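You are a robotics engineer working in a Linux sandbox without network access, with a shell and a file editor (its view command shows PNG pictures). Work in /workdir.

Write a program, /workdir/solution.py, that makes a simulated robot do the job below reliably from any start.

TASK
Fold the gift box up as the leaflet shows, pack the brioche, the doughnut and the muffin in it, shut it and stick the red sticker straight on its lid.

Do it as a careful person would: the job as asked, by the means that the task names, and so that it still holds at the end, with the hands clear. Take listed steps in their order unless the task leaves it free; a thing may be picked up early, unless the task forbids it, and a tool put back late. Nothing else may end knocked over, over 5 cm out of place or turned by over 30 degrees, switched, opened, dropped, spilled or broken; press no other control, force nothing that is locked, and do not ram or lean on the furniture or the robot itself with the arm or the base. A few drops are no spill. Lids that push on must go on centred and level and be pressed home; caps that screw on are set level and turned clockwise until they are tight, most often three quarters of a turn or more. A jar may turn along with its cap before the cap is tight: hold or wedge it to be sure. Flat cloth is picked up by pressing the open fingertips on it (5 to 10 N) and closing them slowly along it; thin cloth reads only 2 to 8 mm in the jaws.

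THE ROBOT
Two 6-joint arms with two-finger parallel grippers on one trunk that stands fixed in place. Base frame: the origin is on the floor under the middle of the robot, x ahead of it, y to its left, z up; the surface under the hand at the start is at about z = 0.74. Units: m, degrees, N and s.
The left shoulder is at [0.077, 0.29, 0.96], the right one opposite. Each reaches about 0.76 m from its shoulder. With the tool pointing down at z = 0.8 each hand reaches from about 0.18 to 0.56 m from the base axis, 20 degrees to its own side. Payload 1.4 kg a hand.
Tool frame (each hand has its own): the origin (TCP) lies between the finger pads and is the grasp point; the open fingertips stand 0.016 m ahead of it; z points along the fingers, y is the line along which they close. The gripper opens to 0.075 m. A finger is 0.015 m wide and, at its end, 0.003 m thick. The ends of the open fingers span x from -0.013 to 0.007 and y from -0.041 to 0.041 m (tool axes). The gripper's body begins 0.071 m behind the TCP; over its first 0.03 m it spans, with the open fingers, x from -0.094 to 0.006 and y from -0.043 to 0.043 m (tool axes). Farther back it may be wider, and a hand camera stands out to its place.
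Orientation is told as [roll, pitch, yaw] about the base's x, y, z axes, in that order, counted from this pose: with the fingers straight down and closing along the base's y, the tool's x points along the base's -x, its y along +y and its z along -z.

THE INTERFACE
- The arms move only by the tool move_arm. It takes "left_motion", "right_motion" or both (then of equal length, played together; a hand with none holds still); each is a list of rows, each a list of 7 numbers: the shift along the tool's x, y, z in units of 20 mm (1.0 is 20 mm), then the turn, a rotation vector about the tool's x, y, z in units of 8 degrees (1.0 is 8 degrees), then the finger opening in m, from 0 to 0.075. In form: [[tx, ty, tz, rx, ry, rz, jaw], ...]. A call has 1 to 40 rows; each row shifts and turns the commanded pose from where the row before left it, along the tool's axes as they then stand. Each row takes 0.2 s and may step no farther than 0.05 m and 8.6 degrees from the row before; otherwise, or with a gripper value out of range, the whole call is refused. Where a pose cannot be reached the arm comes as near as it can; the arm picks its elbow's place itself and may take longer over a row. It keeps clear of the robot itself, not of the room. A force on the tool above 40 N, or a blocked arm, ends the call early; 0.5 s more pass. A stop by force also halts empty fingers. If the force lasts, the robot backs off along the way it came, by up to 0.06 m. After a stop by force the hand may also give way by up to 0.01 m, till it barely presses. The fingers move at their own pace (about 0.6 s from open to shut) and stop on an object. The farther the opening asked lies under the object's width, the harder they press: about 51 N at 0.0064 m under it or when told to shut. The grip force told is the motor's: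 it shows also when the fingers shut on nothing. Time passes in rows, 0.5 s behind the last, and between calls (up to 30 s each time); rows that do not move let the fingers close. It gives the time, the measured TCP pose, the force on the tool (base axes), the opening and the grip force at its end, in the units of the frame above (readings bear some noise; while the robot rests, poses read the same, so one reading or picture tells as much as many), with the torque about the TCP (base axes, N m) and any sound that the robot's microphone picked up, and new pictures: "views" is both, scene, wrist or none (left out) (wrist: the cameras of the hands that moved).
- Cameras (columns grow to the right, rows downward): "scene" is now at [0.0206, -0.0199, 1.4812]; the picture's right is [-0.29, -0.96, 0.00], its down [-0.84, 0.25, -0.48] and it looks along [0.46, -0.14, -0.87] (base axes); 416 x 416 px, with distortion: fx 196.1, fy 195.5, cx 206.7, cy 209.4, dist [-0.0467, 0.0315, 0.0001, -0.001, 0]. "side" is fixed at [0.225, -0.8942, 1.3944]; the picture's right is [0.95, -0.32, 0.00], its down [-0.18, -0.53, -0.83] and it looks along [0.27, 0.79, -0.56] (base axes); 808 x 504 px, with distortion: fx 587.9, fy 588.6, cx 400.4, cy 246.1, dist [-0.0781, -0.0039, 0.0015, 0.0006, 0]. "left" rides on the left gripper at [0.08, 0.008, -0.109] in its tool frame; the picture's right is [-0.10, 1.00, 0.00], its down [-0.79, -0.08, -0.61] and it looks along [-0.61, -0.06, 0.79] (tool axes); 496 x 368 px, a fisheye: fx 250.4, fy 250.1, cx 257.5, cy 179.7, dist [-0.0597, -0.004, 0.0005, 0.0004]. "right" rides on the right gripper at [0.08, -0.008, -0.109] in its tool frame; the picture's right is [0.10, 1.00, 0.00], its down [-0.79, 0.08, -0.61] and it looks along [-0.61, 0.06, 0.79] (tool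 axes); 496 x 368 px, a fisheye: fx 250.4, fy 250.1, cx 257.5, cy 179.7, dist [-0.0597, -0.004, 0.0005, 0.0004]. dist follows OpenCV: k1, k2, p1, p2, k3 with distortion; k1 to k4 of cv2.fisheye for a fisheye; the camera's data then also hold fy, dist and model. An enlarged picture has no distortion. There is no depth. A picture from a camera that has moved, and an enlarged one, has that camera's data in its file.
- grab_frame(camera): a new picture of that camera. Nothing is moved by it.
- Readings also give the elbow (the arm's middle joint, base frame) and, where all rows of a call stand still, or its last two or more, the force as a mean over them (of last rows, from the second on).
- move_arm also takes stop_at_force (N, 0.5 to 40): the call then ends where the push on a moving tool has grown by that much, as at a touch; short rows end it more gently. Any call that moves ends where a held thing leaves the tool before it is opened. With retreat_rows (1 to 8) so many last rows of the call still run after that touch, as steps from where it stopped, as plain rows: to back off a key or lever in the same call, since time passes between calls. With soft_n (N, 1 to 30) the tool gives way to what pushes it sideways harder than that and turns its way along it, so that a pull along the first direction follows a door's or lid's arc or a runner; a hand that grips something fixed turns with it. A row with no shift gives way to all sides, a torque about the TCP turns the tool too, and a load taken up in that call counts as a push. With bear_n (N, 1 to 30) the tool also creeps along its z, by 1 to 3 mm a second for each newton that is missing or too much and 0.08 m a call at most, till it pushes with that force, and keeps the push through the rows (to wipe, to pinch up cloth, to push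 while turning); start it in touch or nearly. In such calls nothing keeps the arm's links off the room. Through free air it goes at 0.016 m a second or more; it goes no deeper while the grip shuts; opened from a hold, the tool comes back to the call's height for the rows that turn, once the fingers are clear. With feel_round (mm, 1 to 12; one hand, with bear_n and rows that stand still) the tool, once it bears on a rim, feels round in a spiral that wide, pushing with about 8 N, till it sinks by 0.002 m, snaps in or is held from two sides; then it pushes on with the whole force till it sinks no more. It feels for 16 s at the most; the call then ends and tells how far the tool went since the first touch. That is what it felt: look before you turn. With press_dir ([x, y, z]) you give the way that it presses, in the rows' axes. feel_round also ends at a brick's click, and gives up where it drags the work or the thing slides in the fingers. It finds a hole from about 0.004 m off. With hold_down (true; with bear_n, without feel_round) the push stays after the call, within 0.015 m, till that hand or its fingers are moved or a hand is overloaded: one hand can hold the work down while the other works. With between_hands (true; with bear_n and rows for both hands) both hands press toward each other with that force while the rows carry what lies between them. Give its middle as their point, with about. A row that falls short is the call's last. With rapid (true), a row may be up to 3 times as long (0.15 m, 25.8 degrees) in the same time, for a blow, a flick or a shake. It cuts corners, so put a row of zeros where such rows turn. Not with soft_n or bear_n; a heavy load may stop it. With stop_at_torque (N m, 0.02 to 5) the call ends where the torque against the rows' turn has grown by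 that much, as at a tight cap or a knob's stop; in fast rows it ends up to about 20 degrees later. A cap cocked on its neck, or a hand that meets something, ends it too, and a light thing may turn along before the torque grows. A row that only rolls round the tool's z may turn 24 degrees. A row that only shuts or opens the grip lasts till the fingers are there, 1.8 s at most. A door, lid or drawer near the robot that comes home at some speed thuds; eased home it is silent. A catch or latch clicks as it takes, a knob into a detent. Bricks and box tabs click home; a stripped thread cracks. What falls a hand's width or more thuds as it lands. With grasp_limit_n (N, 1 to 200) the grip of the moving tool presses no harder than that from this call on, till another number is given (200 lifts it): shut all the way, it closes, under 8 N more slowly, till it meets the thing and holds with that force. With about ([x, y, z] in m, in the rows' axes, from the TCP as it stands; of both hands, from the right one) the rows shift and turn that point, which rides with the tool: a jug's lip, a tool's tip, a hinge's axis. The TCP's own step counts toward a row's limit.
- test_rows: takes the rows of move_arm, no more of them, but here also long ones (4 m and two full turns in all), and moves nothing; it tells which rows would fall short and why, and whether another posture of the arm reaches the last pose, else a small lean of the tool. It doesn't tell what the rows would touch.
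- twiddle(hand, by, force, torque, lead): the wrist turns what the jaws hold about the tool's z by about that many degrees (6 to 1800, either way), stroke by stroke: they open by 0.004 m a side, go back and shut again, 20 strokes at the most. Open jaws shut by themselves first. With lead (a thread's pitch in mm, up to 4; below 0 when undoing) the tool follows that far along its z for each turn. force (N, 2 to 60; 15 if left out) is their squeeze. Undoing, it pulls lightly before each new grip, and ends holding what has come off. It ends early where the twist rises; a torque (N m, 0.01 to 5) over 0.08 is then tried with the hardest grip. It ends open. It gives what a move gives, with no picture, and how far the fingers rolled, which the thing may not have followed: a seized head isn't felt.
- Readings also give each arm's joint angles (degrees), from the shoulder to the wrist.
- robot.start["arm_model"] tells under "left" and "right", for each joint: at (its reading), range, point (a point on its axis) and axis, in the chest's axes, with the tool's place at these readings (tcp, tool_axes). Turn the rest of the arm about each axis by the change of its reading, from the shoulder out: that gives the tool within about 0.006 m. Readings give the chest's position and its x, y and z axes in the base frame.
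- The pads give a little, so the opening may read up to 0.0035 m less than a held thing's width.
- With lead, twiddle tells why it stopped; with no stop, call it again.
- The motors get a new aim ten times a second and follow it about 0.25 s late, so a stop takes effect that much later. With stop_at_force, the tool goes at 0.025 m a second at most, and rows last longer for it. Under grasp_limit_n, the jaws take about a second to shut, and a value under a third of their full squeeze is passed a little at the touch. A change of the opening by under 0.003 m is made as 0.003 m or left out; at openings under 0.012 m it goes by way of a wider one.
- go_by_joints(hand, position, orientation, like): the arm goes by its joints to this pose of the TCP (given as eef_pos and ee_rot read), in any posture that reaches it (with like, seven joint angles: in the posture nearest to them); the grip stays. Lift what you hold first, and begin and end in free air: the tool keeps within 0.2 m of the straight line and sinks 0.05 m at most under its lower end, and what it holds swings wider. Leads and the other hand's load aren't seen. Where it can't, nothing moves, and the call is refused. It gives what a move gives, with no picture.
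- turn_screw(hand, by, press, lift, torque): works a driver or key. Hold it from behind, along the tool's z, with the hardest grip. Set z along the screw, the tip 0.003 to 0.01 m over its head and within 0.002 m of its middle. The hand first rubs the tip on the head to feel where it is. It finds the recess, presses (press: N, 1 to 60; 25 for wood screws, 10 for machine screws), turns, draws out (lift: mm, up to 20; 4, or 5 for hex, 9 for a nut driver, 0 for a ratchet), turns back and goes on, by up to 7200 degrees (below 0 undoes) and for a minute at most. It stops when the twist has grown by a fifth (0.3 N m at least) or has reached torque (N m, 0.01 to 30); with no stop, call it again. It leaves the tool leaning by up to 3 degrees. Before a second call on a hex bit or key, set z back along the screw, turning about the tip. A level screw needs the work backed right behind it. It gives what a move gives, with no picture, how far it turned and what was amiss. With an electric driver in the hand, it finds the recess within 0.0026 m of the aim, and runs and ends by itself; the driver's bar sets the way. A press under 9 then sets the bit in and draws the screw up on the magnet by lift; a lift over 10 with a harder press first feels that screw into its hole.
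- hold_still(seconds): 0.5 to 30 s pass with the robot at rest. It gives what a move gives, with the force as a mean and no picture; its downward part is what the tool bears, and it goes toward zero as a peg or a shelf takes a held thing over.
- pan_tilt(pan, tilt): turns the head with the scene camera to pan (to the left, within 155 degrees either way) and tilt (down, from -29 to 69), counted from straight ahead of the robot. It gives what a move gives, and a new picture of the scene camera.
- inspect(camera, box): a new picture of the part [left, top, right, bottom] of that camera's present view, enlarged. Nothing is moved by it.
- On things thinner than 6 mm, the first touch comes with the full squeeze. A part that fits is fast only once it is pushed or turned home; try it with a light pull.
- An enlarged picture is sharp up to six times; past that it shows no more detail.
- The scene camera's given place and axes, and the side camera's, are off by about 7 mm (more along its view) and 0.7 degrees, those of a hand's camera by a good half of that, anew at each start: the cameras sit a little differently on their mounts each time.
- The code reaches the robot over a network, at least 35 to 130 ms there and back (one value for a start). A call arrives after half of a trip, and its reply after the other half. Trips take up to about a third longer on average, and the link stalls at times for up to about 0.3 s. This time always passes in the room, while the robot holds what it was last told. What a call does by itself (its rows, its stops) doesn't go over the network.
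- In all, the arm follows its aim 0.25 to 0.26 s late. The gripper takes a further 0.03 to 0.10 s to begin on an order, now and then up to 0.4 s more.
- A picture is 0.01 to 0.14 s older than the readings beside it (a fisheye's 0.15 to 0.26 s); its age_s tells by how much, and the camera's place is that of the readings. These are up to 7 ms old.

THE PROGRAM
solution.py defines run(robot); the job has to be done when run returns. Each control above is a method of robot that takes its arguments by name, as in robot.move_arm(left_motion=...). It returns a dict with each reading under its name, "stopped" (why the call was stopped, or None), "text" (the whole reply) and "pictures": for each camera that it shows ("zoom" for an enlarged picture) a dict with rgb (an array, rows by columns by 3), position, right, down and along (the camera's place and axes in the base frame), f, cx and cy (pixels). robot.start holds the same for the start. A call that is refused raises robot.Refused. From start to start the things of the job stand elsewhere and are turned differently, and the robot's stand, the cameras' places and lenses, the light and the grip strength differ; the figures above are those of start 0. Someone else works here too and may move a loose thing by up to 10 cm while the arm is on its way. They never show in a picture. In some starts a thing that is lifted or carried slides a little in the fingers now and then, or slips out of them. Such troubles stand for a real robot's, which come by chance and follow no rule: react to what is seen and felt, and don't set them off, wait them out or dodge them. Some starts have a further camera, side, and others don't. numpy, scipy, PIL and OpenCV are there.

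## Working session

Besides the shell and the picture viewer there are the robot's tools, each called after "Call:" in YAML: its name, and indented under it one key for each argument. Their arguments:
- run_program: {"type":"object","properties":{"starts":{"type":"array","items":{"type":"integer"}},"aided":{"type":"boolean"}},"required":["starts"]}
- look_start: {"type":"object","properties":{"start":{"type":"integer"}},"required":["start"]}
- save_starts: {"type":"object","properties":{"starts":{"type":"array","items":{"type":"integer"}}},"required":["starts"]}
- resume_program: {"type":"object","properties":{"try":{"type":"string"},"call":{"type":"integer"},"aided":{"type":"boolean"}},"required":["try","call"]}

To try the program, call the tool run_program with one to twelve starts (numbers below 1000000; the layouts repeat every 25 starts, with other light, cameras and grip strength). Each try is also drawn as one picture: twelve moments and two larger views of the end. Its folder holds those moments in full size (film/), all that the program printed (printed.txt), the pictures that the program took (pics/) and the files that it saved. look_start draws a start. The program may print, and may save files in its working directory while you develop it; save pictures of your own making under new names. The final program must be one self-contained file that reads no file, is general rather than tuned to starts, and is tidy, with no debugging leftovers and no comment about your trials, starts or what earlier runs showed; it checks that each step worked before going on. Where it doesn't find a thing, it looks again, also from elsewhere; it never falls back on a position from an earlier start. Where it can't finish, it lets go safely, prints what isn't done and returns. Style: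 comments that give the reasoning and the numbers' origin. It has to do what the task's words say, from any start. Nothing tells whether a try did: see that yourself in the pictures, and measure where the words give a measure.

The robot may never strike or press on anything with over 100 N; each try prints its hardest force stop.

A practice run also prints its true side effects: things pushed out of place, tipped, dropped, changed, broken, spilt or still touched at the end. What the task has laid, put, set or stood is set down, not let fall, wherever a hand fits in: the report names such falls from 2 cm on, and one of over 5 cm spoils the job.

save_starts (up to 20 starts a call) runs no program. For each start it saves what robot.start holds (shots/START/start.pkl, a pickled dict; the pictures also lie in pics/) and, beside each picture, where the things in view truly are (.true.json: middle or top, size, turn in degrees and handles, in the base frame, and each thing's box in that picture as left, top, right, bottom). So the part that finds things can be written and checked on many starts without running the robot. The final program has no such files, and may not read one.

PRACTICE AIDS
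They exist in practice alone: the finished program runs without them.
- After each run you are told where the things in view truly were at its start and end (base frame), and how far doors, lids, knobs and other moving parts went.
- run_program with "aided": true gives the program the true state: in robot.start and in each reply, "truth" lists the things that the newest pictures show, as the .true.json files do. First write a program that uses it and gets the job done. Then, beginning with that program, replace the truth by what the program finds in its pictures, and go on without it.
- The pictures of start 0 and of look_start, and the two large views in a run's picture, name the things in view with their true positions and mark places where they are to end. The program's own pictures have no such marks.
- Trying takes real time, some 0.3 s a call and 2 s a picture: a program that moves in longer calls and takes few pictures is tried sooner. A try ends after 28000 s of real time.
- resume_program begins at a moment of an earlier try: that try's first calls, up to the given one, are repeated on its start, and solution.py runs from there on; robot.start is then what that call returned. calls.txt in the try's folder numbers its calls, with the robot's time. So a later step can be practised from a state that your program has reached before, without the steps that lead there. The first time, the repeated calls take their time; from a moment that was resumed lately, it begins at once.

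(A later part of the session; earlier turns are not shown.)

```bash
cd /workdir && cat src/d_move.py src/e_walls.py
```

```text
# ---------------------------------------------------------------- moving the pastries and the box

def leaning(side, outward, forward=0, camera=-1):
    """Tool axes with the jaws along the box's u and the camera inward (1: outward). The hand leans
    out to its side, and toward the lid, by so many degrees."""
    return rot(V, forward) @ rot(U, -side * outward) @ tool(W, camera * side * U)


def pastry_aim(place, yaw, height=0, jaw=34):
    """The hand round a pastry. It leans by 35 degrees, which keeps it clear of the open lid."""
    return Aim(vec(*place[:2], TABLE + 0.021 + height / 1000), rot(W, yaw) @ rot(V, -35) @ tool(W, V), jaw / 1000)


def hold_aim(box, side, jaw=0):
    """The upright front wall in the jaws, 30 mm deep, on the hand's own side."""
    return aim(box, box.on("front", -78, 55 * side, front=87), leaning(side, 25, -3, 1), jaw)


class Mover(Worker):
    def best_yaw(self, *places):
        """The direction from which the left hand takes a pastry best at all these places, and its margin."""
        yaws = np.arange(-120, 46, 15)
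        goals = [pastry_aim(place, yaw, height, 70) for yaw in yaws for place in places for height in (12, 65)]
        hand = self.hands[1]
        margins = np.minimum(hand.ease_of(goals, self.room(hand)), 20).reshape(len(yaws), -1).min(1)
        best = np.argmax(margins - np.abs(yaws + 15) / 20)
        return yaws[best], margins[best]

    def take(self, name, *later):
        hand, place = self.hands[1], self.pastries.pop(name)

        def spot(half):
            view = self.hand_view(hand)
            seen, score = find_pastry(view, name, vec(*place[:2], TABLE + 0.022), half)
            self.note_pastry(view, name, seen, score)
            if score < 0.4:
                raise Trouble(f"the left camera does not find the {name}")
            return seen

        for _ in range(3):
            yaw = self.best_yaw(place, *later)[0]
            hand.travel(pastry_aim(place, yaw, 60, 72))
            place, expected = spot(0.11), place
            if np.linalg.norm(place - expected) < 0.03:
                break
        hand.move(pastry_aim(place, yaw, 28, 72))
        hand.settle()
        place = spot(0.02)
        hand.move(pastry_aim(place, yaw, 28, 72), pastry_aim(place, yaw, 0, 72), step=0.012)
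        hand.settle()
        # A pastry of 50 mm pushes back with about 1 N at 34 mm, far under what dents it.
        hand.grip(34, 4)
        self.note(f"taken {name} {yaw}", hand, name)
        hand.move(pastry_aim(place, yaw, 45), step=0.012)
        return place, yaw

    def set_down(self, place, yaw, floor=0):
        hand = self.hands[1]
        hand.move(pastry_aim(place, yaw, floor + 12), step=0.02)
        hand.settle()
        hand.move(pastry_aim(place, yaw, floor), step=0.008)
        hand.settle(tolerance=0.003, rounds=1)
        self.note("put", hand, "pastry")
        hand.grip(58, 4)
        hand.move(pastry_aim(place, yaw, 70, 58), step=0.02)

    def put_aside(self, name, gap, work):
        """Takes a pastry to a spot with a wide gap, far to the left and not in line with the work."""
        place = self.pastries.pop(name)
        spots = np.mgrid[self.edge + 0.045:0.66:0.015, 0:self.left_edge - 0.042:0.008, place[2]:1].reshape(3, -1).T
        spots[:, 1] += self.left_edge - 0.042 - spots[:, 1].max()
        clear = np.minimum(gap(spots), cKDTree(self.obstacles()).query(spots)[0] - 0.025)
        cost = np.maximum(30 - 1000 * clear, 0)**2 / 100 - 25 * spots[:, 1] - 15 * np.minimum(np.abs(spots[:, 0] - work.p[0]), 0.16)
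        reach = [joint_margin(joints(1, spots + 0.04 * W, pastry_aim(place, yaw).R)) for yaw in (-90, -45, 0)]
        spots = spots[np.argsort(cost + 99 * (np.max(reach, 0) < 12))[:90:2]]
        spot = next((spot for spot in spots if self.best_yaw(place, spot)[1] > 4), spots[0])
        self.pastries[name] = place
        yaw = self.take(name, spot)[1]
        self.hands[1].move(pastry_aim(spot, yaw, 45))
        self.set_down(spot, yaw)
        self.find_pastries()

    def shape(self, **angles):
        return Box(ORIGIN.R, ORIGIN.p, {**self.box.angles, **angles})

    def station(self, shape, aims, pastries=True):
        return find_station(self.box, shape, aims, self.hands, self.obstacles() if pastries else self.fixed, self.edge)

    def best_side(self, shape, aims):
        """The side whose hand does a step best, given the step's aims for a side."""
        return min(self.hands, key=lambda side: self.station(shape, aims(side), False)[1])

    def handiest(self, goals):
        """The hand that reaches its goals best where the box stands now."""
        room = Room(self.obstacles())
        return max(self.hands.values(), key=lambda hand: hand.ease_of(goals(hand.side), room).min())

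    def make_room(self, shape, aims):
        """The best place for the box, once the pastries that are in the way have been put aside."""
        target, cost = self.station(shape, aims)
        best, least = self.station(shape, aims, False)
        if np.isinf(least):
            raise Trouble("there is no place on the table where the hands reach all that they must")
        # Moving pastries is only worth it for some 10 degrees or mm of margin.
        target = best if cost > least + 6 else target
        self.note(f"station {target.p[:2] * 1000} {heading(target.R):.0f} cost {cost:.1f} free {least:.1f}")
        swept = [place.p + footprint(shape) @ place.R.T for place in route(self.box, target, shape, self.fixed)]
        tree = cKDTree(np.vstack(swept)[:, :2])
        goals = [(side, goal.carried(ORIGIN, target)) for side, goal in aims]
        arms = [arm_balls(side, joints(side, goal.p, goal.R), goal.jaw) for side, goal in goals]
        centres, radii = np.vstack([centres for centres, _ in arms]), np.hstack([radii for _, radii in arms])

        def gap(places):
            from_hands = np.min(np.linalg.norm(places[:, None] - centres, axis=-1) - radii, 1)
            return np.minimum(tree.query(places[:, :2])[0], from_hands) - 0.028

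        for name in sorted(self.pastries, key=lambda name: -self.pastries[name][0]) * 2:
            if name in self.pastries and gap(self.pastries[name][None])[0] < 0.008:
                self.let_go(self.hands[1])
                self.put_aside(name, gap, target)
        return target

    def pinch(self, hand, limit=200):
        """Shuts the jaws on the card, which is 1.5 mm thick and reads 1.2 to 2."""
        hand.grip(0, limit)
        self.check_grip(hand)

    def check_grip(self, hand):
        if not 0.0007 < hand.width() < 0.004:
            hand.holding = False
            raise Trouble(f"the {hand.name} hand does not have the card")

    def hold(self, hand):
        """Takes the box by its front wall."""
        if hand.holding:
            return
        self.let_go(self.hands[-hand.side])
        self.park(self.hands[-hand.side])
        self.approach(hand, hold_aim(self.box, hand.side, 40), 0.045, front=(60, 100))
        hand.move(hold_aim(self.box, hand.side, 40))
        hand.settle()
        self.pinch(hand)
        hand.holding, self.box.angles["front"] = True, 87
        self.note("holding", hand)

    def let_go(self, hand):
        if hand.holding:
            hand.lag, hand.holding = np.zeros(6), False
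            hand.move(hand.goal.backed(0))
            hand.grip(40)
            hand.move(hand.goal.backed(0.045))
            self.park(hand)
            self.survey()

    def carry(self, hand, target, shape):
        """Takes the box, which the hand holds, to another place, 4 mm above the table."""
        box, held = self.box, hand.goal
        if same_place(box, target):
            return
        places = route(box, target, shape, self.obstacles())
        hand.move(*[held.carried(box, place).moved(0.004 * W) for place in places], held.carried(box, target))
        hand.settle([W])
        self.box = Box(target.R, target.p, box.angles)
        self.note(f"carried {target.p[:2] * 1000} {heading(target.R):.0f}", hand)
        self.check_grip(hand)

    def move_box(self, holder, shape, aims):
        """Sets the box where the hands reach the aims, and leaves it in the holder's grip."""
        target = self.make_room(shape, [*aims, (holder.side, hold_aim(shape, holder.side))])
        self.hold(holder)
        if not same_place(self.box, target):
            self.park(self.hands[-holder.side])
        self.carry(holder, target, shape)


# ---------------------------------------------------------------- the front and back walls
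#
# A crease springs back by a good third, so each panel is bent far beyond where it is to stay:
# held at an angle for some seconds, it comes to rest at 0.63 times (angle - 7).

def pinch_aim(box, side, roll, press=0):
    """One fingertip presses on the base while the other pad carries the front wall's edge up."""
    now = box.angles["front"]
    inner = 70 - 56.2 * cos(now)
    # The edge keeps its place on the pad, since the pad's friction is far above the wall's slope.
    angle = roll + np.degrees(np.arcsin(min(0.95, sin(now) + inner / 56.2 * sin(roll))))
    jaw = inner * cos(roll) + 56.2 * cos(angle - roll)
    R = tool(sin(roll) * U + cos(roll) * W, side * U)
    return aim(box, (inner - 52, 35 * side, 1.5), R, jaw, side, -press * W)


def over_aim(box, side, press=0, at=15):
    """The open jaws upright across the front wall's edge. They push so many mm inward of their middle."""
    start = pinch_aim(box, side, 0)
    tips = box.local(start.p) - 16 * W - 2.5 * U
    return aim(box, tips, box.R.T @ start.R, 75, 0, -press * W, at=tips + at * U)


def lifting_aims(side):
    lifted = Box(ORIGIN.R, ORIGIN.p, {"front": 20})
    return [(side, over_aim(ORIGIN, side, 24)), (side, over_aim(ORIGIN, side).backed(0.03)), (side, pinch_aim(lifted, side, 36))]


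def tipping_aim(box, side, tip_up, front, depth=32, jaw=0, press=0):
    """The front wall so many mm deep in the jaws, while the base is tipped up about the back crease."""
    R = rot(V, tip_up + front) @ tool(-cos(38) * U + sin(38) * side * V, side * W)
    tip = box.on("front", depth - 108, 100 * side, base=-tip_up, front=front)
    return aim(box, tip, R, jaw, 0, -press * W, at=82 * U + 90 * side * V)


def grasp_aim(box, side, jaw=0):
    """The front wall in the jaws. A wall that is still near the table is drawn up as they close."""
    tip_up, front = -box.angles["base"], box.angles["front"]
    return tipping_aim(box, side, tip_up, front if tip_up > 15 else max(front, 66), jaw=jaw)


def pin_aim(box, side, force=0):
    """Shut fingers press the back wall on the table, leaning out of the front wall's way."""
    return aim(box, (84, 98 * side, 1.5), tool(W + 0.5 * side * V, -side * U), 0, 0, -force * W)


def tipping_aims(side):
    return [(side, tipping_aim(ORIGIN, side, 0, 66, jaw=62).backed(0.05)), (side, tipping_aim(ORIGIN, side, 78, 26)),
            (side, tipping_aim(ORIGIN, side, 55, 0, 74, 75)), (-side, pin_aim(ORIGIN, -side))]


class Walls(Mover):
    def slide(self, target):
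        """Drags the flat blank or the shut box towards a place under a fingertip of each hand, by 50 degrees at most."""
        box, room = self.box, Room(self.obstacles())
        places = route(box, target, self.shape(), self.obstacles())[:14]
        p, R = np.array([place.p for place in places]), np.array([place.R for place in places])
        # A big panel would spread the push to its corners, where the table's friction has more lever.
        spots, height, press, leans = [(78, 135), (0, 145), (0, 203), (165, 128), (-78, 135)], 1.5, 6, (0.15, 0.4, 0.7)
        if box.angles["lid"] > 80:
            spots, height, press = [(-25, 92), (25, 92)], 57.5, 3
        elif box.angles["front"] > 3:
            spots, leans = spots[:-1], leans[:-1]

        def presses(side, spot, lean):
            tips = p + R @ vec(*spot, height) / 1000
            axes = tool(W + lean * unit(vec(0.06, 0.3 * side, TABLE) - tips.mean(0)), rot(W, 20 * side) @ V)
            # The soft arm has to be told of the table's friction, or it would stay 20 mm behind.
            pushes = [-press * W] + [press * (0.66 * unit(b - a + 1e-9) - W) for a, b in zip(tips, tips[1:])]
            lever = axes @ fingertip(0, 0)
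            path = [Aim(tip - lever, axes, 0, np.r_[push, np.cross(lever, push)]) for tip, push in zip(tips, pushes)]
            return path, min(15, self.hands[side].ease_of(path, room).min()) - 8 * lean

        def merit(pair):
            (left, left_ease), (right, right_ease) = pair
            # The hands are widest some 120 mm behind the TCP.
            apart = min(a.backed(0.12).p[1] - b.backed(0.12).p[1] for a, b in zip(left, right))
            return min(left_ease, right_ease, (apart - 0.21) * 300) + 10 * np.linalg.norm(left[0].p - right[0].p)

        options = [[presses(side, (u, k * v), lean) for u, v in spots for k in (1, -1) for lean in leans] for side in self.hands]
        best = max(product(*options), key=merit)
        paths = {hand: path for hand, (path, _) in zip(self.hands.values(), best)}
        self.note(f"spots {[box.local(path[0].p)[:2].round().tolist() for path in paths.values()]} {merit(best):.0f}")
        self.park(self.hands[-1])
        for hand, path in paths.items():
            self.approach(hand, path[0], 0.025)
            hand.move(path[0].backed(0.008))
            hand.settle()
        self.move({hand: [path[0].backed(0), *path] for hand, path in paths.items()}, step=0.015)
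        self.box = places[-1]
        self.note("slid", self.hands[1])
        self.move({hand: [path[-1].moved(0.04 * W)] for hand, path in paths.items()}, step=0.015)
        self.survey()

    def slide_to(self, aims):
        """Slides the box to where the hands reach the aims."""
        for _ in range(7):
            target = self.make_room(self.shape(), aims)
            if same_place(target, self.box):
                break
            self.slide(target)

    def lift_front(self, hand):
        """One lift of the front wall, from over it. Each leaves it higher, so that the next gets a better grip."""
        box, side = self.box, hand.side
        flat, start = box.angles["front"] < 4, over_aim(box, side)
        self.approach(hand, start)
        hand.move(start.backed(0.008))
        hand.settle()
        self.look(hand)
        # A push that began in the air would swing the soft wrist aside.
        hand.move(start.backed(-0.002), step=0.004)
        at = 15 if box.angles["front"] < 5 else 33
        hand.move(over_aim(box, side, 24, at), step=0.01)
        for _ in range(2 * flat):
            # The outer fingertip has to be on the table, 1.5 mm lower than the inner one, to catch the edge.
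            high = hand.tip(-side)[2] - hand.tip(side)[2] + 1.5
            self.note(f"high {high:.1f}")
            if high > 0.7:
                at -= min(6 * high, 18)
                hand.move(over_aim(box, side, 24, at))
        hand.grip(0, 9)
        self.note("shut", hand)
        hand.move(*[pinch_aim(box, side, roll, 22).opened(0) for roll in np.linspace(0, 22 if flat else 36, 8)[1:]], step=0.01)
        self.note("rolled", hand)
        if not flat:
            self.wait(2)
        hand.jaw = min(0.075, hand.width() + 0.003)
        hand.move(hand.goal.moved(0.005 * W).opened(hand.jaw), start.moved(0.05 * W + 0.005 * box.R[:, 0]))

    def raise_front(self):
        self.survey(front=(0, 75))
        side = self.best_side(self.shape(), lifting_aims)
        for lifts in range(12):
            # From 26 degrees on a finger fits under the wall; more is safer.
            if self.box.angles["front"] > (40 if lifts < 7 else 26):
                return
            if lifts % 3 == 0:
                # Each lift drags the blank a few mm. If the wall still lies flat, the other hand tries.
                side *= -1 if lifts and self.box.angles["front"] < 4 else 1
                self.slide_to(lifting_aims(side))
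                self.calibrate_hands()
                self.park(self.hands[-side])
            self.lift_front(self.hands[side])
            self.survey(front=(0, 75))
        raise Trouble("the front wall stays down")

    def grasp_front(self, hand):
        start = grasp_aim(self.box, hand.side, 62).moved(self.box.R @ vec(-0.004, 0, -0.002))
        self.approach(hand, start, 0.05)
        hand.move(start)
        hand.settle()
        hand.move(grasp_aim(self.box, hand.side), step=0.002, grip=15)
        self.pinch(hand)
        self.note("grasped", hand)

    def pin_back(self, hand):
        at = lambda *args: pin_aim(self.box, hand.side, *args)
        self.approach(hand, at(), 0.025)
        hand.move(at().backed(0.006))
        hand.settle()
        hand.move(at(), at(12), step=0.01)

    def bend_back(self, hand):
        """Nothing gets a grip on the flat lid, so the base is turned over it, by the front wall."""
        side, other, angles = hand.side, self.hands[-hand.side], self.box.angles
        at = lambda *args, **more: tipping_aim(self.box, side, *args, **more)
        bent = angles["back"] - angles["base"]
        if bent < 15:
            self.park(hand)
            self.pin_back(other)
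            self.grasp_front(hand)
        else:
            self.grasp_front(hand)
            hand.move(at(bent, max(angles["front"], 66 - bent)), step=0.015)
            angles.update(base=-bent, back=0)
            self.carry(hand, self.station(self.shape(), tipping_aims(side)[1:])[0], self.shape())
            self.pin_back(other)
        hand.move(*[at(*way) for way in ((12, 66), (28, 57), (45, 46), (62, 36), (78, 26)) if way[0] > bent - 10], step=0.015)
        self.box.angles.update(base=-40, back=0, front=50)
        hand.settle(most=3)
        self.wait(3)
        self.note("first", hand)
        self.check_grip(hand)
        # The front crease would give before the back one goes farther, so the jaws now take the base with it.
        hand.lag = np.zeros(6)
        hand.move(at(60, 30), at(42, 33))
        hand.grip(75)
        self.box.angles.update(base=-36, front=52)
        self.glance(base=(-60, -15), front=(30, 80))
        self.note(f"rest {self.box.angles['base']:.0f} {self.box.angles['front']:.0f}", hand)
        # The open jaws come in 18 degrees steeper than the base lies, to pass on both sides of it.
        hand.move(at(np.clip(18 - self.box.angles["base"], 40, 62), 0, 74, 75), step=0.015)
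        hand.settle()
        self.note("deep", hand)
        self.pinch(hand, 15)
        hand.move(at(70, 0, 74), grip=200)
        self.box.angles.update(base=-65, front=5)
        self.glance(base=(-80, -20), front=(0, 70))
        self.note(f"70: {self.box.angles['base']:.0f} {self.box.angles['front']:.0f}", hand)
        if self.box.angles["front"] > 25 and self.box.angles["base"] > -55:
            self.box.angles.update(base=-30, front=55)
            raise Trouble(f"the {hand.name} hand does not have the base")
        other.move(other.goal.backed(0.03), step=0.015)
        self.box.angles.update(base=-80, front=15)
        self.park(other)
        hand.move(at(88, 0, 74))
        aims = [(side, tipping_aim(ORIGIN, side, tip_up, 0, 74)) for tip_up in (88, 153)]
        self.carry(hand, self.station(self.shape(), aims)[0], self.shape())
        hand.move(at(95, 0, 74, press=6), at(120, 0, 74, press=6), at(140, 0, 74, press=8), at(151, 0, 74, press=9))
        hand.settle([W], 5, 0.004, 1)
        self.wait(6)
        self.note("held", hand)
        hand.lag = np.zeros(6)
        hand.move(at(120, 0, 74, press=4), at(90, 0, 74, press=1))
        hand.grip(60)
        self.note("open", hand)
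        hand.move(at(88, 15, 32, 60), step=0.015)
        self.pinch(hand)
        self.note("shallow", hand)

    def set_front(self, hand):
        """Lays the base down again, which lifts the lid, and bends the front wall for good."""
        side = hand.side
        at = lambda *args, **more: tipping_aim(self.box, side, *args, **more)
        tipped = self.box.angles["base"] < -15
        aims = [(side, tipping_aim(ORIGIN, side, *way)) for way in ((0, 88), (0, 136), (88, 0))[:2 + tipped]]
        aims += [(holder, hold_aim(ORIGIN, holder)) for holder in self.hands]
        self.carry(hand, self.station(self.shape(base=0, front=88, back=30), aims)[0], self.shape())
        hand.move(*[at(60, 30), at(30, 60)] * tipped, at(0, 88, press=3), step=0.02)
        self.box.angles.update(base=0, front=80, back=63, lid=3)
        hand.settle([W])
        self.note("down", hand)
        hand.move(at(0, 100, press=5), at(0, 118, press=6), at(0, 136, press=7))
        hand.settle([W], 4, 0.003, 1)
        self.wait(5)
        self.note("over", hand)
        hand.lag = np.zeros(6)
        hand.move(at(0, 110, press=4), at(0, 82, press=1))
        hand.grip(40)
        hand.move(hand.goal.moved(0.045 * W))
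        self.park(hand)

    def raise_back(self):
        self.survey(base=(-96, 0), back=(0, 90), front=(0, 100))
        angles = self.box.angles
        # Either the base or the lid lies on the table.
        angles["base" if angles["back"] > -angles["base"] else "back"] = 0
        if angles["back"] - angles["base"] < 15:
            angles.update(base=0, back=0)
            hand = self.hands[self.best_side(self.shape(), tipping_aims)]
            self.slide_to(tipping_aims(hand.side))
        else:
            hand = self.handiest(lambda side: [grasp_aim(self.box, side, 62).backed(0.05), grasp_aim(self.box, side)])
        # The lid's weight opens the crease by 20 degrees when it is the lid that stands up.
        if angles["back"] < 52 and angles["base"] > -76:
            self.bend_back(hand)
        else:
            self.grasp_front(hand)
        self.set_front(hand)
        self.survey(back=(30, 90), front=(45, 100), lid=(-9, 24))
        if self.box.angles["back"] < 52 or self.box.angles["front"] < 65:
            raise Trouble("the front and back walls do not stand")
```

```bash
cd /workdir && cat src/f_sides.py src/g_lid.py
```

```text
# ---------------------------------------------------------------- the ears and the side walls

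def ear_aim(box, side, wall, angle, off=5, force=0):
    """Shut fingers on the outside of an ear, 34 mm from its crease. At the back ear the hand leans
    out round the lid's wing, and then away from the lid."""
    name, end = f"{wall}_ear{SIDE_NAME[side]}", 1 if wall == "back" else -1
    height = np.interp(angle, (40, 130), (30, 15))
    tip, onward = (box.on(name, end * (52 + height), 147.5 * side, lift, **{name: angle}) for lift in (-off, 1 - off))
    if wall == "back":
        R = leaning(side, np.interp(angle, (40, 110), (38, 20)), np.interp(angle, (10, 100), (0, -23)))
    else:
        R = leaning(side, 22, np.interp(angle, (60, 145), (-12, 4)))
    return aim(box, tip, R, 0, 0, force * (onward - tip))


def nudge_aim(box, side, back, off=5):
    """Shut fingers behind the top of the open lid."""
    return aim(box, box.on("tuck", 238, 70 * side, -off, back=back, lid=0, tuck=0), leaning(side, 35, -5, 1), 0)


def flap_aim(box, side, v, z, lean, jaw=0, push=(0, 0, 0)):
    """The outer fingertip at a place beside the box, with the jaws across the side wall."""
    R = rot(U, -side * lean) @ rot(V, -25) @ tool(W, V)
    return aim(box, (-15, v * side, z), R, jaw, side, vec(*push) * (1, side, 1))


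class Sides(Walls):
    def fold_ear(self, hand, wall):
        box, side = self.box, hand.side
        name = f"{wall}_ear{SIDE_NAME[side]}"
        self.approach(hand, ear_aim(box, side, wall, 0, 16), 0.04, back=(50, 95))
        hand.move(ear_aim(box, side, wall, 0, 16))
        hand.settle()
        goals = []
        for angle in np.linspace(10, 150, 11):
            if wall == "back":
                # The push on the back ear first draws its wall upright and in the end leans it back.
                box.angles["back"] = np.interp(angle, (10, 40, 100, 150), (78, 86, 86, 80))
            goals.append(ear_aim(box, side, wall, angle, force=0.5 + angle / 120))
        hand.move(*goals, step=0.012)
        hand.settle()
        self.wait(4)
        self.note(name, hand)
        hand.lag = np.zeros(6)
        hand.move(*[ear_aim(box, side, wall, angle) for angle in (130, 110, 90, 70)], step=0.015)
        hand.move(hand.goal.backed(0.05))
        box.angles[name] = 86
        self.park(hand)
        self.survey(back=(50, 95), **{name: (0, 100)})

    def draw_lid(self, hand):
        """The lid's weight has opened the back wall, whose ear would then prop up the side's top."""
        box, side = self.box, hand.side
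        start = nudge_aim(box, side, box.angles["back"], 22)
        self.approach(hand, start, 0.04)
        hand.move(start, *[nudge_aim(box, side, k) for k in (85, 92, 96)], step=0.012)
        self.note("drawn", hand)
        hand.move(nudge_aim(box, side, 83, 12), nudge_aim(box, side, 83, 12).backed(0.04), step=0.012)
        box.angles.update(back=83, lid=6)

    def lift_flap(self, hand):
        """The holder tilts the box, so that a finger gets under the flap and can raise it."""
        box, side, holder = self.box, hand.side, self.hands[-hand.side]
        at = lambda *args: flap_aim(box, side, *args)
        held, pivot, R = holder.goal, box.world((0, -116 * side, 0)), rot(box.R[:, 0], 7 * side)
        self.approach(hand, at(255, 16, 50), 0.02)
        # The box is lifted first; on the table it would turn in the jaws instead of tilting.
        holder.move(held.moved(0.009 * W))
        holder.settle(most=3, tolerance=0.003)
        holder.move(held.carried(box, Box(R @ box.R, pivot + R @ (box.p - pivot))).moved(0.002 * W))
        holder.settle(most=3, tolerance=0.002)
        hand.move(at(255, 14, 50))
        hand.settle()
        self.note("tilted", holder)
        hand.move(at(200, 14, 50), step=0.015)
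        holder.lag = np.zeros(6)
        holder.move(*[held.backed(0)] * 3, held.pushing(-18 * W))
        self.note("under", hand)
        hand.move(at(180, 34, 50), at(174, 38, 50, 48), step=0.008)

    def roll_side(self, hand):
        """One finger raises the outer wall, while the other one curls the rest over the ears."""
        s, at = SIDE_NAME[hand.side], lambda *args: flap_aim(self.box, hand.side, *args)
        if self.box.angles["outer" + s] < 35:
            self.lift_flap(hand)
        else:
            self.approach(hand, at(175, 30, 52, 48))
            hand.move(at(175, 30, 52, 48))
            hand.settle()
        hand.move(at(151, 42, 52, 48), step=0.008)
        self.note("up", hand)
        self.box = self.box.folded({"outer" + s: 51})
        if self.glance(**{"outer" + s: (0, 66)}) and self.box.angles["outer" + s] < 15:
            raise Trouble(f"the {hand.name} hand did not get under the flap")
        # This is how the flap comes to rest, should it be let go before its tabs are home.
        self.box = self.box.folded({"outer" + s: 51})
        hand.move(at(120, 42, 52, 48, (0, -2, 0)), step=0.008)
        hand.move(*[at(119, 42, lean, 40 + lean / 6, (0, -1.5, -1)) for lean in (38, 25, 12, 0)], degrees=4)
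        hand.settle()
        self.note("over", hand)
        hand.move(at(118, 38, 0, 32), at(118, 30, 0, 26), step=0.005)

    def lock_side(self, hand):
        """Squeezes the inner wall upright and rocks it inward, till both its tabs have clicked home."""
        at, clicks = lambda *args: flap_aim(self.box, hand.side, *args), self.clicks
        for squeeze in (30, 50, 50):
            hand.move(at(118, 15, 0, 26), step=0.005)
            self.note("low", hand)
            hand.grip(0, squeeze)
            self.note("squeezed", hand)
            _, v, z = np.abs(hand.tip())
            for lean in range(0, -26, -5):
                if self.clicks < clicks + 2:
                    hand.move(at(v - 2, z, lean, 0, (0, 0, -8)), step=0.01)
                    self.note(f"rocked {lean}", hand)
            hand.move(hand.goal.backed(0))
            hand.grip(14)
            hand.move(at(118, z, 0, 20), step=0.005)
            if self.clicks >= clicks + 2:
                break
        hand.grip(26)
        hand.move(hand.goal.moved(0.07 * W))

    def side_aims(self, side):
        """The aims for the back ear, for the front ear, and for the side wall."""
        upright = self.shape(back=85)
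        ears = [[ear_aim(upright, side, wall, 0, 16).backed(0.04)] + [ear_aim(upright, side, wall, angle) for angle in (0, 80, 150)]
                for wall in ("back", "front")]
        wall = [flap_aim(upright, side, *place) for place in ((272, 28, 50), (255, 14, 50), (120, 42, 50))]
        wall.append(flap_aim(upright, side, 117, 17, -18, 0, (0, 0, -8)))
        return [[(side, goal) for goal in goals] for goals in (*ears, wall)]

    def clamp(self, holder, aims, *later):
        """Holds the box down at a place for the aims; if it can, at one that suits the later aims too."""
        shape, together = self.shape(back=85), sum(later, aims)
        if self.station(shape, [*together, (holder.side, hold_aim(shape, holder.side))])[1] < 9:
            aims = together
        self.move_box(holder, shape, aims)
        holder.move(holder.goal.pushing(-18 * W))
        self.survey(back=(50, 95))

    def build_side(self, hand):
        side, holder, s = hand.side, self.hands[-hand.side], SIDE_NAME[hand.side]
        aims = self.side_aims(side)
        for stage, wall in [(0, "back"), (1, "front")] * 2:
            if self.box.angles[f"{wall}_ear{s}"] < 70:
                self.clamp(holder, *aims[stage:])
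                self.fold_ear(hand, wall)
        if self.box.angles["back"] < 83:
            start = nudge_aim(self.shape(), side, self.box.angles["back"], 22)
            self.clamp(holder, [(side, start), (side, start.backed(0.04))], aims[2])
            self.draw_lid(hand)
        self.clamp(holder, aims[2])
        self.roll_side(hand)
        self.lock_side(hand)
        self.note("rest", hand)
        self.park(hand)
        self.box = self.box.folded({"front": 89, "back": 88, "lid": 0, **{name + s: 90 for name in ("outer", "front_ear", "back_ear")}})
        # Only the tabs keep the wall upright.
        self.survey(**{"outer" + s: (0, 93)})
        if self.box.angles["outer" + s] <= 76:
            raise Trouble(f"the {hand.name} side does not click home")
        self.box.angles["outer" + s] = 90

    def build_sides(self):
        self.survey(**{"outer" + s: (0, 93) for s in SIDE_NAME.values() if self.box.angles["outer" + s] <= 76})
        self.find_pastries()
        # The side with more room comes first; without its flap, the box can be moved away from what crowds the other.
        for side in sorted(self.hands, key=lambda side: self.station(self.shape(back=85), self.side_aims(side)[2])[1]):
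            if self.box.angles["outer" + SIDE_NAME[side]] <= 76:
                self.build_side(self.hands[side])


# ---------------------------------------------------------------- packing and shutting

def tuck_aim(box, side, angle, jaw=0, press=0):
    """The tuck flap 25 mm deep in the jaws."""
    tip = box.on("tuck", 235, 30 * side, tuck=angle)
    R = leaning(side, 20, 90 - box.angles["back"] - box.angles["lid"] - angle, 1)
    return aim(box, tip, R, jaw, 0, -press * W, at=box.on("lid", 209.3, 30 * side))


def wing_aim(box, side, angle, off=3):
    """The front finger on the outside of a wing, and the rear finger behind the lid."""
    name = "wing" + SIDE_NAME[side]
    tip = box.on(name, 160, 143 * side, -off, **{name: angle})
    jaw = box.on("lid", 160, 0)[0] - tip[0] + np.interp(angle, (90, 140), (12, 4))
    return aim(box, tip, leaning(side, 52), np.clip(jaw, 20, 70), side)


def backstop_aim(box, side, off=0, force=0):
    """The flat side of the shut fingers behind the back wall; the hand lies out past the lid."""
    R = rot(W, -side * 3) @ rot(U, -side * 62) @ tool(W, V)
    return aim(box, (58.5 + off, 42 * side, 36), R, 0, 0, -force * U)


def tucking_aim(box, side, lid, tuck, off=1):
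    """The front fingertip on the outside of the tuck flap and the rear one on the lid. The forces
    are those of the two creases."""
    tip = box.on("tuck", 240, -35 * side, -off, lid=lid, tuck=tuck)
    push = np.interp(tuck, (45, 110), (0, 2.5)) * rot(V, -lid - tuck) @ -U + lid / 28 * rot(V, -lid) @ -U
    R = leaning(side, 15, -np.clip(lid - 32, 0, 36), 1)
    return aim(box, tip, R, np.interp(tuck, (60, 100), (50, 36)), -side, push)


def lid_aim(box, side, lid, press=0):
    """The rear finger on the lid, and the front finger clear of the box."""
    return aim(box, box.on("lid", 180, -35 * side, -1, lid=lid), leaning(side, 15, -5, 1), 60, side, -press * W)


def shutting_aims(shape, side):
    aims = [tuck_aim(shape, side, 0, 50).backed(0.045), tuck_aim(shape, side, 84), lid_aim(shape, side, 90),
            tucking_aim(shape, side, 0, 45, 10).backed(0.035), tucking_aim(shape, side, 52, 103), tucking_aim(shape, side, 70, 106)]
    return [(side, goal) for goal in aims] + [(-side, backstop_aim(shape, -side, 14).backed(back)) for back in (0, 0.03)]


class Lid(Sides):
    def pack(self, name):
        """Puts a pastry in the farthest free place: the box is 220 mm long inside, a pastry takes 66."""
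        hand, box = self.hands[1], self.box
        v = max(range(-66, 67, 3), key=lambda v: min([62] + [abs(v - taken) for taken in self.packed.values()]))
        place, yaw = self.take(name)
        try:
            # The pastry passes 12 mm over the wall.
            hand.travel(pastry_aim(box.world((-25, 170, 0)), heading(box.R), 66))
            hand.move(pastry_aim(box.world((-15, v, 0)), heading(box.R), 68))
            self.look(hand)
        except Trouble:
            hand.travel(pastry_aim(place, yaw, 66))
            self.set_down(place, yaw)
            raise
        self.set_down(box.world((-5, v, 0)), heading(box.R), 1.5)
        self.note("packed", hand, name)

    def pack_pastries(self):
        self.survey()
        self.find_pastries()
        shape = self.shape()
        aims = [(1, pastry_aim(shape.world((-5, v, 0)), 0, height, 58)) for v in (-66, 66) for height in (0, 70)]
        aims += [(side, goal) for side in self.hands for goal in (wing_aim(shape, side, 0, 20), hold_aim(shape, side))]
        if self.pastries and not same_place(self.make_room(shape, aims), self.box):
            self.move_box(self.holder(), shape, aims)
        for hand in self.hands.values():
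            self.let_go(hand)
        for _ in range(5):
            if self.pastries:
                self.pack(min(self.pastries, key=lambda name: self.pastries[name][0]))
                self.find_pastries()
                self.survey()
        if len(self.packed) < len(PASTRIES):
            raise Trouble("not in the box: " + ", ".join(PASTRIES.keys() - self.packed.keys()))

    def holder(self):
        """The hand that holds the box, else the one that reaches it best."""
        holding = [hand for hand in self.hands.values() if hand.holding]
        return holding[0] if holding else self.handiest(lambda side: [hold_aim(self.box, side, 40).backed(0.045), hold_aim(self.box, side)])

    def bend_wing(self, hand):
        box, side = self.box, hand.side
        name = "wing" + SIDE_NAME[side]
        at = lambda *args: wing_aim(box, side, *args)
        self.approach(hand, at(box.angles[name], 20), 0.035)
        start = box.angles[name]
        hand.move(at(start, 20))
        hand.settle()
        hand.move(*[at(angle) for angle in (*np.arange(start, 90, 12), 100, 113, 126, 140)], step=0.012)
        # Only a wing that is squeezed flat on the lid springs back no farther than square.
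        hand.grip(0, 15)
        self.wait(0.5)
        self.note("squeezed", hand)
        hand.move(*[at(angle) for angle in (140, 120, 100, 80)], at(80).backed(0.045), step=0.015)
        box.angles[name] = 95
        self.look(hand, **{name: (0, 110)})
        self.park(hand)

    def bend_wings(self):
        self.survey(wing_left=(0, 110), wing_right=(0, 110))
        for side in (1, -1) * 2:
            if self.box.angles["wing" + SIDE_NAME[side]] < 86:
                shape = self.shape()
                aims = [(side, wing_aim(shape, side, angle, 20).backed(0.035)) for angle in (0, 80)] + [(side, wing_aim(shape, side, 140))]
                self.move_box(self.hands[-side], shape, aims + [(side, hold_aim(shape, side))])
                self.survey(lid=(-6, 15))
                self.bend_wing(self.hands[side])
        if min(self.box.angles["wing_left"], self.box.angles["wing_right"]) < 80:
            raise Trouble("the lid's wings do not stay bent")

    def bend_tuck(self, hand):
        """Bends the tuck flap only half way: its spring against the front wall is all that keeps the lid shut."""
        box, side = self.box, hand.side
        self.approach(hand, tuck_aim(box, side, box.angles["tuck"], 50), 0.045)
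        start = box.angles["tuck"]
        hand.move(tuck_aim(box, side, start, 50))
        hand.settle()
        self.pinch(hand)
        hand.move(*[tuck_aim(box, side, angle, press=6) for angle in np.linspace(start, 84, 11)])
        hand.settle()
        self.wait(3)
        self.note("bent", hand)
        hand.lag = np.zeros(6)
        hand.move(*[tuck_aim(box, side, angle, press=press) for angle, press in ((68, 5), (56, 3), (45, 0))])
        hand.grip(30)
        hand.move(hand.goal.backed(0.04))
        box.angles["tuck"] = 45
        self.park(hand)
        self.survey(tuck=(0, 80))

    def tuck_in(self, hand):
        """Brings the lid down with the tuck flap held in, while the other hand keeps the box from sliding away."""
        box, side, other = self.box, hand.side, self.hands[-hand.side]
        at = lambda *args, **more: tucking_aim(box, side, *args, **more)
        stop = lambda *args: backstop_aim(box, -side, *args)
        self.approach(other, stop(14))
        other.move(stop(10), stop(3), step=0.015)
        other.settle()
        lid, tuck = box.angles["lid"], box.angles["tuck"]
        self.approach(hand, at(lid, tuck, off=10), 0.035, lid=(lid - 9, lid + 9), tuck=(30, 80))
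        lid, tuck = box.angles["lid"], box.angles["tuck"]
        hand.move(at(lid, tuck, off=8))
        hand.settle()
        hand.move(*[at(angle, tuck + 12) for angle in np.linspace(lid, 48, 6)], step=0.015)
        other.move(stop(0))
        hand.settle()
        self.note("48", hand)
        # The flap's edge reaches the front wall's top at 56 degrees; by then it must be over 100 to pass inside.
        for lid, tuck in ((50, 76), (51, 92), (52, 103), (53, 108), (57, 108), (61, 108), (65, 108), (70, 106)):
            self.move({hand: [at(lid, tuck)], other: [stop(0, (tuck - 60) / 30)]}, step=0.008)
            self.note(f"{lid} {tuck}", hand)
            hand.catch_up(most=3)
            other.catch_up()
            if lid == 53:
                box.angles.update(lid=lid, tuck=tuck)
                self.look(hand, lid=(47, 59), tuck=(96, 114))
        other.lag = np.zeros(6)
        self.move({hand: [lid_aim(box, side, 72, 2)], other: [stop(2)]}, step=0.008)
        hand.move(lid_aim(box, side, 80, 3), lid_aim(box, side, 90, 6), step=0.008)
        self.wait(6)
        self.note("90", hand)
        hand.move(lid_aim(box, side, 90).moved(0.06 * W), step=0.012)
        box.angles.update(lid=90, tuck=88)
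        other.move(stop(15), stop(15).backed(0.05))
        self.park(hand)
        self.park(other)

    def shut(self):
        self.survey(lid=(0, 93), tuck=(0, 100))
        shape = self.shape(lid=0)
        side = self.best_side(shape, lambda side: shutting_aims(shape, side))
        if self.box.angles["lid"] < 20:
            self.move_box(self.holder(), shape, shutting_aims(shape, side))
            self.let_go(self.holder())
        for _ in range(2):
            if self.box.angles["tuck"] < 32:
                self.survey(lid=(-6, 15))
                self.bend_tuck(self.hands[side])
        if self.box.angles["lid"] < 86:
            self.tuck_in(self.hands[side])
            self.survey(lid=(30, 93))
        if self.box.angles["lid"] < 86:
            raise Trouble("the lid does not stay shut")
```

```bash
cd /workdir && cat src/h_sticker.py src/i_job.py dev/aid.py dev/full.py dev/mk.sh
```

```text
# ---------------------------------------------------------------- the sticker

def tab_aim(frame, hold, u, z, jaw=0):
    """The lower fingertip near the sticker's end. The jaws slope by 45 degrees, since the arm cannot
    come in flatter at every feeder; hold tells the camera's side and how the hand leans sideways."""
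    side, lean = hold
    return aim(frame, (u, 0, z), rot(V, -45) @ rot(U, lean) @ tool(W, side * U), jaw, -side)


def lid_top(box):
    return Box(box.R, box.world((0, 0, 57.5)))


def dab_aim(box, u, v, z=0, force=0):
    """The left hand's shut fingers on the shut lid."""
    return aim(lid_top(box), (u, v, z), leaning(1, 35, 0, 1), 0, 0, -force * W)


def sticking_aims(box, hold):
    aims = [(-1, tab_aim(lid_top(box), hold, u, z)) for u, z in ((0, 60), (-17, 5), (-50, 5))]
    return aims + [(1, dab_aim(box, *place)) for place in ((80, 50, 35), (25, -20), (-25, -20))]


class Labeller(Lid):
    def best_hold(self):
        """The hold with which the right hand reaches both the feeder and, at some place, the lid best."""
        room, costs = Room(self.fixed), {}
        for hold in product((1, -1), range(-45, 46, 15)):
            at = lambda *args: tab_aim(self.sticker, hold, *args)
            margin = self.hands[-1].ease_of([at(-34, -12, 36).backed(0.04), at(-18, 5), at(-40, 80)], room).min()
            costs[hold] = max(18 - margin, 0)**2 / 20 + abs(hold[1]) / 10
        holds = sorted(costs, key=costs.get)[:6]
        return min(holds, key=lambda hold: costs[hold] + self.station(self.shape(), sticking_aims(ORIGIN, hold))[1])

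    def spot_sticker(self, hand, frame, shift, degrees):
        """The sticker's frame as the hand's camera sees it."""
        seen, share = fit_sticker(self.hand_view(hand), frame, self.balls(), shift, degrees)
        self.note(f"sticker {frame.local(seen.p)} {np.degrees(rotvec(frame.R.T @ seen.R))} {share:.2f}")
        if share < 0.5:
            raise Trouble(f"the {hand.name} camera does not find the sticker")
        return seen

    def take_sticker(self, hold):
        """Takes the sticker by the 24 mm that stand out over the feeder's edge, and peels it off."""
        hand, frame = self.hands[-1], self.sticker
        at = lambda *args: tab_aim(frame, hold, *args)
        hand.travel(at(-34, -12, 36).backed(0.04))
        frame = self.spot_sticker(hand, frame, 0.012, 3)
        hand.move(at(-36, -12, 36).backed(0.01))
        hand.settle()
        frame = self.spot_sticker(hand, frame, 0.004, 1.5)
        hand.move(at(-36, -12, 36), at(-26, -12, 36), step=0.01)
        hand.settle()
        hand.move(at(-21, -3, 18), at(-18.5, 5, 4), step=0.004)
        hand.grip(0)
        hand.move(at(-24, 20), step=0.004)
        hand.move(at(-25, 50), at(-40, 80), step=0.008)
        self.note("off", hand, "red sticker")

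    def place_sticker(self, hold):
        hand, other, box = self.hands[-1], self.hands[1], self.box
        lid, dab = lid_top(box), lambda *args: dab_aim(box, *args)
        self.approach(hand, tab_aim(lid, hold, 0, 60), 0)
        hand.move(tab_aim(lid, hold, 0, 50))
        hand.settle()
        self.approach(other, dab(80, 50, 35), 0)
        # The sticker hangs straight on from the pads, with 18 of its 70 mm between them.
        R = lid.R @ rot(V, 45)
        hanging = Box(R, lid.world((0, 0, 50)) + 0.017 * R[:, 0])
        seen = self.spot_sticker(other, hanging, (0.008, 0.008, 0.003), (2, 8, 6))
        self.note("over", hand, "red sticker")
        along, aside, _ = hanging.local(seen.p)
        frame, free = Box(lid.R @ rot(W, -heading(R.T @ seen.R)), lid.world((0, -aside, 0))), 52 + along
        # With its far edge on the lid, the sticker rolls down in an arc that keeps its length.
        arc = [tab_aim(frame, hold, 35 - free * reach, free * height)
               for reach, height in ((0.7, 0.85), (0.7, 0.7), (0.81, 0.55), (0.9, 0.37), (0.95, 0.19), (0.98, 0.1))]
        hand.move(arc[0])
        hand.settle()
        hand.move(*arc[1:], step=0.004)
        # The glue holds on to the lower finger too, so the other hand presses the far end down meanwhile.
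        other.move(dab(25, 20, 20), dab(20, 0, 10), dab(20, 0), dab(20, 0, 0, 4), step=0.012)
        hand.move(tab_aim(frame, hold, 35 - free, 4, 12), step=0.003)
        hand.move(tab_aim(frame, hold, -50, 5, 12), tab_aim(frame, hold, -55, 30, 12), step=0.006)
        self.note("out", hand, "red sticker")
        self.park(hand)
        # The box would slide under a wipe, so the sticker is pressed on spot by spot.
        for u, v in ((0, 0), (-14, 0), (-28, 0), (-25, 20), (-25, -20), (10, -20), (10, 20), (29, 0)):
            other.move(other.goal.backed(0), other.goal.moved(0.008 * W), dab(u, v, 8), dab(u, v), dab(u, v, 0, 4), step=0.012)
        other.move(other.goal.moved(0.04 * W))
        self.note("dabbed", other, "red sticker")
        self.park(other)

    def label(self):
        self.find_sticker()
        self.survey()
        hold = self.best_hold()
        self.note(f"hold {hold}")
        self.slide_to(sticking_aims(ORIGIN, hold))
        self.park(self.hands[1])
        self.take_sticker(hold)
        self.place_sticker(hold)
        self.survey(lid=(60, 93))
        lid = lid_top(self.box)
        seen, share = fit_sticker(self.head_view(lid.p, 0.1), lid, self.balls(), (0.01, 0.01, 0.001), (1, 1, 6))
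        self.note(f"stuck {lid.local(seen.p)} {heading(lid.R.T @ seen.R):.1f} {share:.2f}")
        if share < 0.5:
            raise Trouble("the sticker is not on the lid")


# ---------------------------------------------------------------- the job

class Job(Labeller):
    def work(self):
        """Does the steps in their order. Each looks for itself at what is still to do, so it can be tried again."""
        steps = [("find the things", self.get_bearings), ("raise the front wall", self.raise_front),
                 ("raise the back wall", self.raise_back), ("build the side walls", self.build_sides),
                 ("pack the pastries", self.pack_pastries), ("bend the lid's wings", self.bend_wings),
                 ("shut the lid", self.shut), ("stick the sticker on", self.label)]
        for done, (what, step) in enumerate(steps):
            for attempt in range(6):
                self.note_step(done, what, attempt)
                try:
                    step()
                    break
                except Trouble as why:
                    print(f"Trying to {what}: {why}.")
                    self.note_trouble()
                    self.release()
            else:
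                print("Not done: " + "; ".join(what for what, _ in steps[done:]) + ".")
                return
        print("Done.")


def run(robot):
    Job(robot).work()


# ================================================================ development aids
import builtins, pickle, traceback, time
np.set_printoptions(precision=1, suppress=True, linewidth=200)
_LOG = open('log.txt', 'w')
def print(*a, **k):
    builtins.print(*a, **k, file=_LOG); _LOG.flush()
TRUE = {'front': 'front wall', 'back': 'back wall', 'lid': 'lid', 'tuck': 'tuck flap'}
for _s in ('left', 'right'):
    for _k, _n in dict(front_ear='front ear', back_ear='back ear', inner='inner wall', outer='outer wall', top='wall top', wing='lid wing').items():
        TRUE[f'{_k}_{_s}'] = f'{_s} {_n}'
def short(k): return k.replace('_left','L').replace('_right','R').replace('front_ear','fe').replace('back_ear','be')
def brief(angles, least=2.5):
    return ' '.join(f"{short(k)}={v:.0f}" for k, v in angles.items() if abs(v) > least)
def ints(a): return '[' + ' '.join('%d' % x for x in np.round(a)) + ']'
class Stop(Exception): pass
class Aided(Job):
    first, last, tries, offset = 0, 9, 4, np.zeros(3)
    def __init__(self, robot):
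        self.true, self.things, self.count, self.t0 = {}, {}, 0, time.time()
        super().__init__(robot); self.absorb(robot.start)
        if 'side' in robot.start.get('pictures', {}): self.side_camera = robot.start['pictures']['side']
    def absorb(self, reply):
        for t in reply.get('truth', []): self.things[t['name']] = t
        self.true = {k: self.things['gift box ' + n]['now'] for k, n in TRUE.items() if 'gift box ' + n in self.things}
    def call(self, name, **k):
        r = super().call(name, **k); self.absorb(r); self.count += 1
        if r.get('stopped') or 'out of reach' in r['text'] or any(w in r['text'].lower() for w in ('sound', 'click', 'heard', 'thud', 'leant')):
            print(f'#{self.count}   !!', [l[:170] for l in r['text'].split('\n') if not l.startswith(('left_', 'right_', 'chest', 'head', 'clock', 'left joints', 'right joints', 'stops so far', 'truth'))][:3])
        return r
    def true_box(self):
        t = self.things['gift box']
        R, b = rot(W, t['yaw'] + 90), t['tilt'] if t['tilt'] > 8 else 0
        return Box(R, vec(*t['centre'][:2], TABLE) - R[:, 0] * .052 * (1 - cos(b)), {**self.true, 'base': -b, 'back': self.true.get('back', 0) - b})
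    def note(self, tag, h=None, thing=None):
        t = self.things.get('gift box'); s = ''
        if h: s = f'err{ints(self.box.R.T @ (h.pose()[0] - h.goal.p) * 1000)} w={h.width() * 1000:.1f} F{ints(self.box.R.T @ h.force())}'
        if t and h: s += f" box{ints(self.box.local(vec(*t['centre']) + self.offset))} {wrap(t['yaw'] + 90 - heading(self.box.R)):.0f} t{t['tilt']:.0f}"
        if thing == 'pastry' and t: thing = min(PASTRIES, key=lambda n: np.linalg.norm(vec(*self.things[n]['centre']) - h.pose()[0]))
        if thing in self.things:
            o = self.things[thing]; s += f" | {thing[:6]} inhand{ints((vec(*o['centre']) + self.offset - h.pose()[0]) * 1000)} onbox{ints(self.true_box().local(vec(*o['centre'])))} t{o.get('tilt')}"
            if 'yaw' in o: s += f" yaw{wrap(o['yaw'] - t['yaw']):.0f}"
        print(f"#{self.count} {self.state['clock']:.0f}s", tag, s, brief(self.true) if h and not thing else '')
        if h: self.check()
    def keep(self, kind, view, **k):
        data = {n: v for n, v in view.data.items() if n != 'rgb'}; data['png'] = cv2.imencode('.png', view.rgb)[1].tobytes()
        with open('recs.pkl', 'ab') as f: pickle.dump(dict(kind=kind, count=self.count, data=data, p=view.p, R=view.R, balls=self.balls(), box=(self.box.R, self.box.p, dict(self.box.angles)), true=dict(self.true), tbox=self.things.get('gift box'), **k), f)
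    def truly(self, k): return self.true_box().angles[k] if 'gift box' in self.things else 0
    def wrong(self, box, ranges): return ' '.join(f'{short(k)}={box.angles[k]:.0f}({self.truly(k):.0f})' for k in ranges)
    def note_look(self, hand, view, box, twist, after, share, ranges):
        self.keep(hand.name, view, tcp=hand.pose()[0], ranges=ranges)
        if share < .55 or np.abs(twist[:3]).max() > .009 or any(abs(box.angles[k] - self.truly(k)) > 5 for k in ranges):
            print(f'#{self.count}   look {hand.name} share {share:.2f} d', ints(-twist[:3] * 1000), ints(-np.degrees(twist[3:])), 'sd', np.sqrt(np.diag(after)[:3]) * 1000, self.wrong(box, ranges))
    def note_survey(self, view, box, after, share, ranges):
        self.keep('scene', view, ranges=ranges); s = ''; bad = True
        if 'gift box' in self.things:
            T = self.true_box(); place = view.p + (box.p - view.p) * (TABLE - view.p[2]) / (box.p[2] - view.p[2]); d = place - T.p
            s = f'off{ints(d[:2] * 1000)} {wrap(heading(box.R) - heading(T.R)):.1f}'
            bad = np.abs(d - self.offset).max() > .004 or any(abs(box.angles[k] - self.truly(k)) > 5 for k in ranges)
            if share > .65 and np.abs(d).max() < .03: self.offset = d
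        if bad or share < .7: print(f'#{self.count}   survey share {share:.2f} sd', np.sqrt(np.diag(after))[[0, 1, 5]] * 1000, 'moved', ints((box.p - self.box.p) * 1000), s, self.wrong(box, ranges))
    def note_pastry(self, view, name, place, score):
        self.keep(name, view, place=place); d = (place - self.offset - self.things[name]['centre'])[:2] * 1000 if name in self.things else np.zeros(2)
        if score < .7 or np.abs(d).max() > 14: print(f'#{self.count}   {name} score {score:.2f} off{ints(d)}')
    def note_map(self, sights):
        for view, balls in sights: self.keep('map', view, fixed=self.fixed, mballs=balls, edge=self.edge, sticker=(self.sticker.R, self.sticker.p))
        b = self.things.get('brioche'); s = self.things.get('red sticker')
        if b and s: print(f"   edge {self.edge:.3f}({b['centre'][0] - .095:.2f}) left {self.left_edge:.3f}({b['centre'][1] + .105:.2f}) sticker off{ints((self.sticker.p - s['centre']) * 1000)} {wrap(heading(self.sticker.R) - s['yaw'] - 90):.0f}")
    def note_step(self, done, what, attempt):
        self.done = done; self.check(); print(f'== #{self.count} {self.state["clock"]:.0f}s real {time.time() - self.t0:.0f}s STEP {done} {what} try {attempt}')
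        if done > self.last or attempt >= self.tries: raise Stop()
    def note_trouble(self):
        print('   at', ' < '.join(f'{f.name}:{f.lineno}' for f in traceback.extract_tb(__import__('sys').exc_info()[2])[:0:-1]), brief(self.true)); self.check()
        if self.box is not None and self.wide is not None: self.keep('trouble', self.head_view(self.box.world((30, 0, 30)), .28)); self.side()
    def side(self, half=0.25):
        if hasattr(self, 'side_camera'):
            v = View(self.side_camera); P = self.box.world((20, 0, 50)); c, r = v.project(P); d = half * v.focal[0] / np.linalg.norm(P - v.p)
            self.call('inspect', camera='side', box=[int(max(0, c - d)), int(max(0, r - .62 * d)), int(min(807, c + d)), int(min(503, r + .62 * d))])
    def check(self):
        d = {k: v for k, v in self.__dict__.items() if k not in ('robot', 'hands', 't0')}
        d['state'] = {k: v for k, v in self.state.items() if k != 'pictures'}
        def pack(v):
            if isinstance(v, View): return ('@View', dict(v.__dict__, data={**v.data, 'rgb': None}, rgb=[0] * len(v.rgb)))
            return ('@' + type(v).__name__, v.__dict__) if isinstance(v, (Aim, Box)) else v
        d = {k: pack(v) for k, v in d.items()}
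        if 'side_camera' in d: d['side_camera'] = {**d['side_camera'], 'rgb': None}
        hands = {s: {k: pack(v) for k, v in h.__dict__.items() if k != 'job'} for s, h in self.hands.items()}
        pickle.dump((d, hands), open(f'ck_{self.count}.pkl', 'wb'))
    def restore(self, run, count):
        def unpack(v):
            if isinstance(v, tuple) and len(v) == 2 and isinstance(v[0], str) and v[0][0] == '@':
                o = object.__new__(globals()[v[0][1:]]); o.__dict__.update(v[1]); return o
            return v
        d, hands = pickle.load(open(f'/workdir/runs/{run}/ck_{count}.pkl', 'rb'))
        self.__dict__.update({k: unpack(v) for k, v in d.items() if k not in ('first', 'last', 'tries')})
        for s, h in hands.items(): self.hands[s].__dict__.update({k: unpack(v) for k, v in h.items()})
    def go_on(self):
        for name in ('get_bearings', 'raise_front', 'raise_back', 'build_sides', 'pack_pastries', 'bend_wings', 'shut')[:self.done]: setattr(type(self), name, lambda self: None)
        self.work()
def run(robot):
    j = Aided(robot)
    try: experiment(j, j.hands[1], j.hands[-1])
    except Stop: pass
    except Exception: print('CRASH', ' < '.join(f'{f.name}:{f.lineno}' for f in traceback.extract_tb(__import__('sys').exc_info()[2])[:0:-1]), traceback.format_exc().strip().split('\n')[-1])
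    print(f'== END #{j.count} {j.state["clock"]:.0f}s real {time.time() - j.t0:.0f}s', brief(j.true))
def experiment(j, L, R):
    j.tries = 3
    j.work()
#!/bin/bash
cd /workdir; cat src/[a-z]_*.py dev/aid.py "$@" > solution.py; python3 -m py_compile solution.py
```

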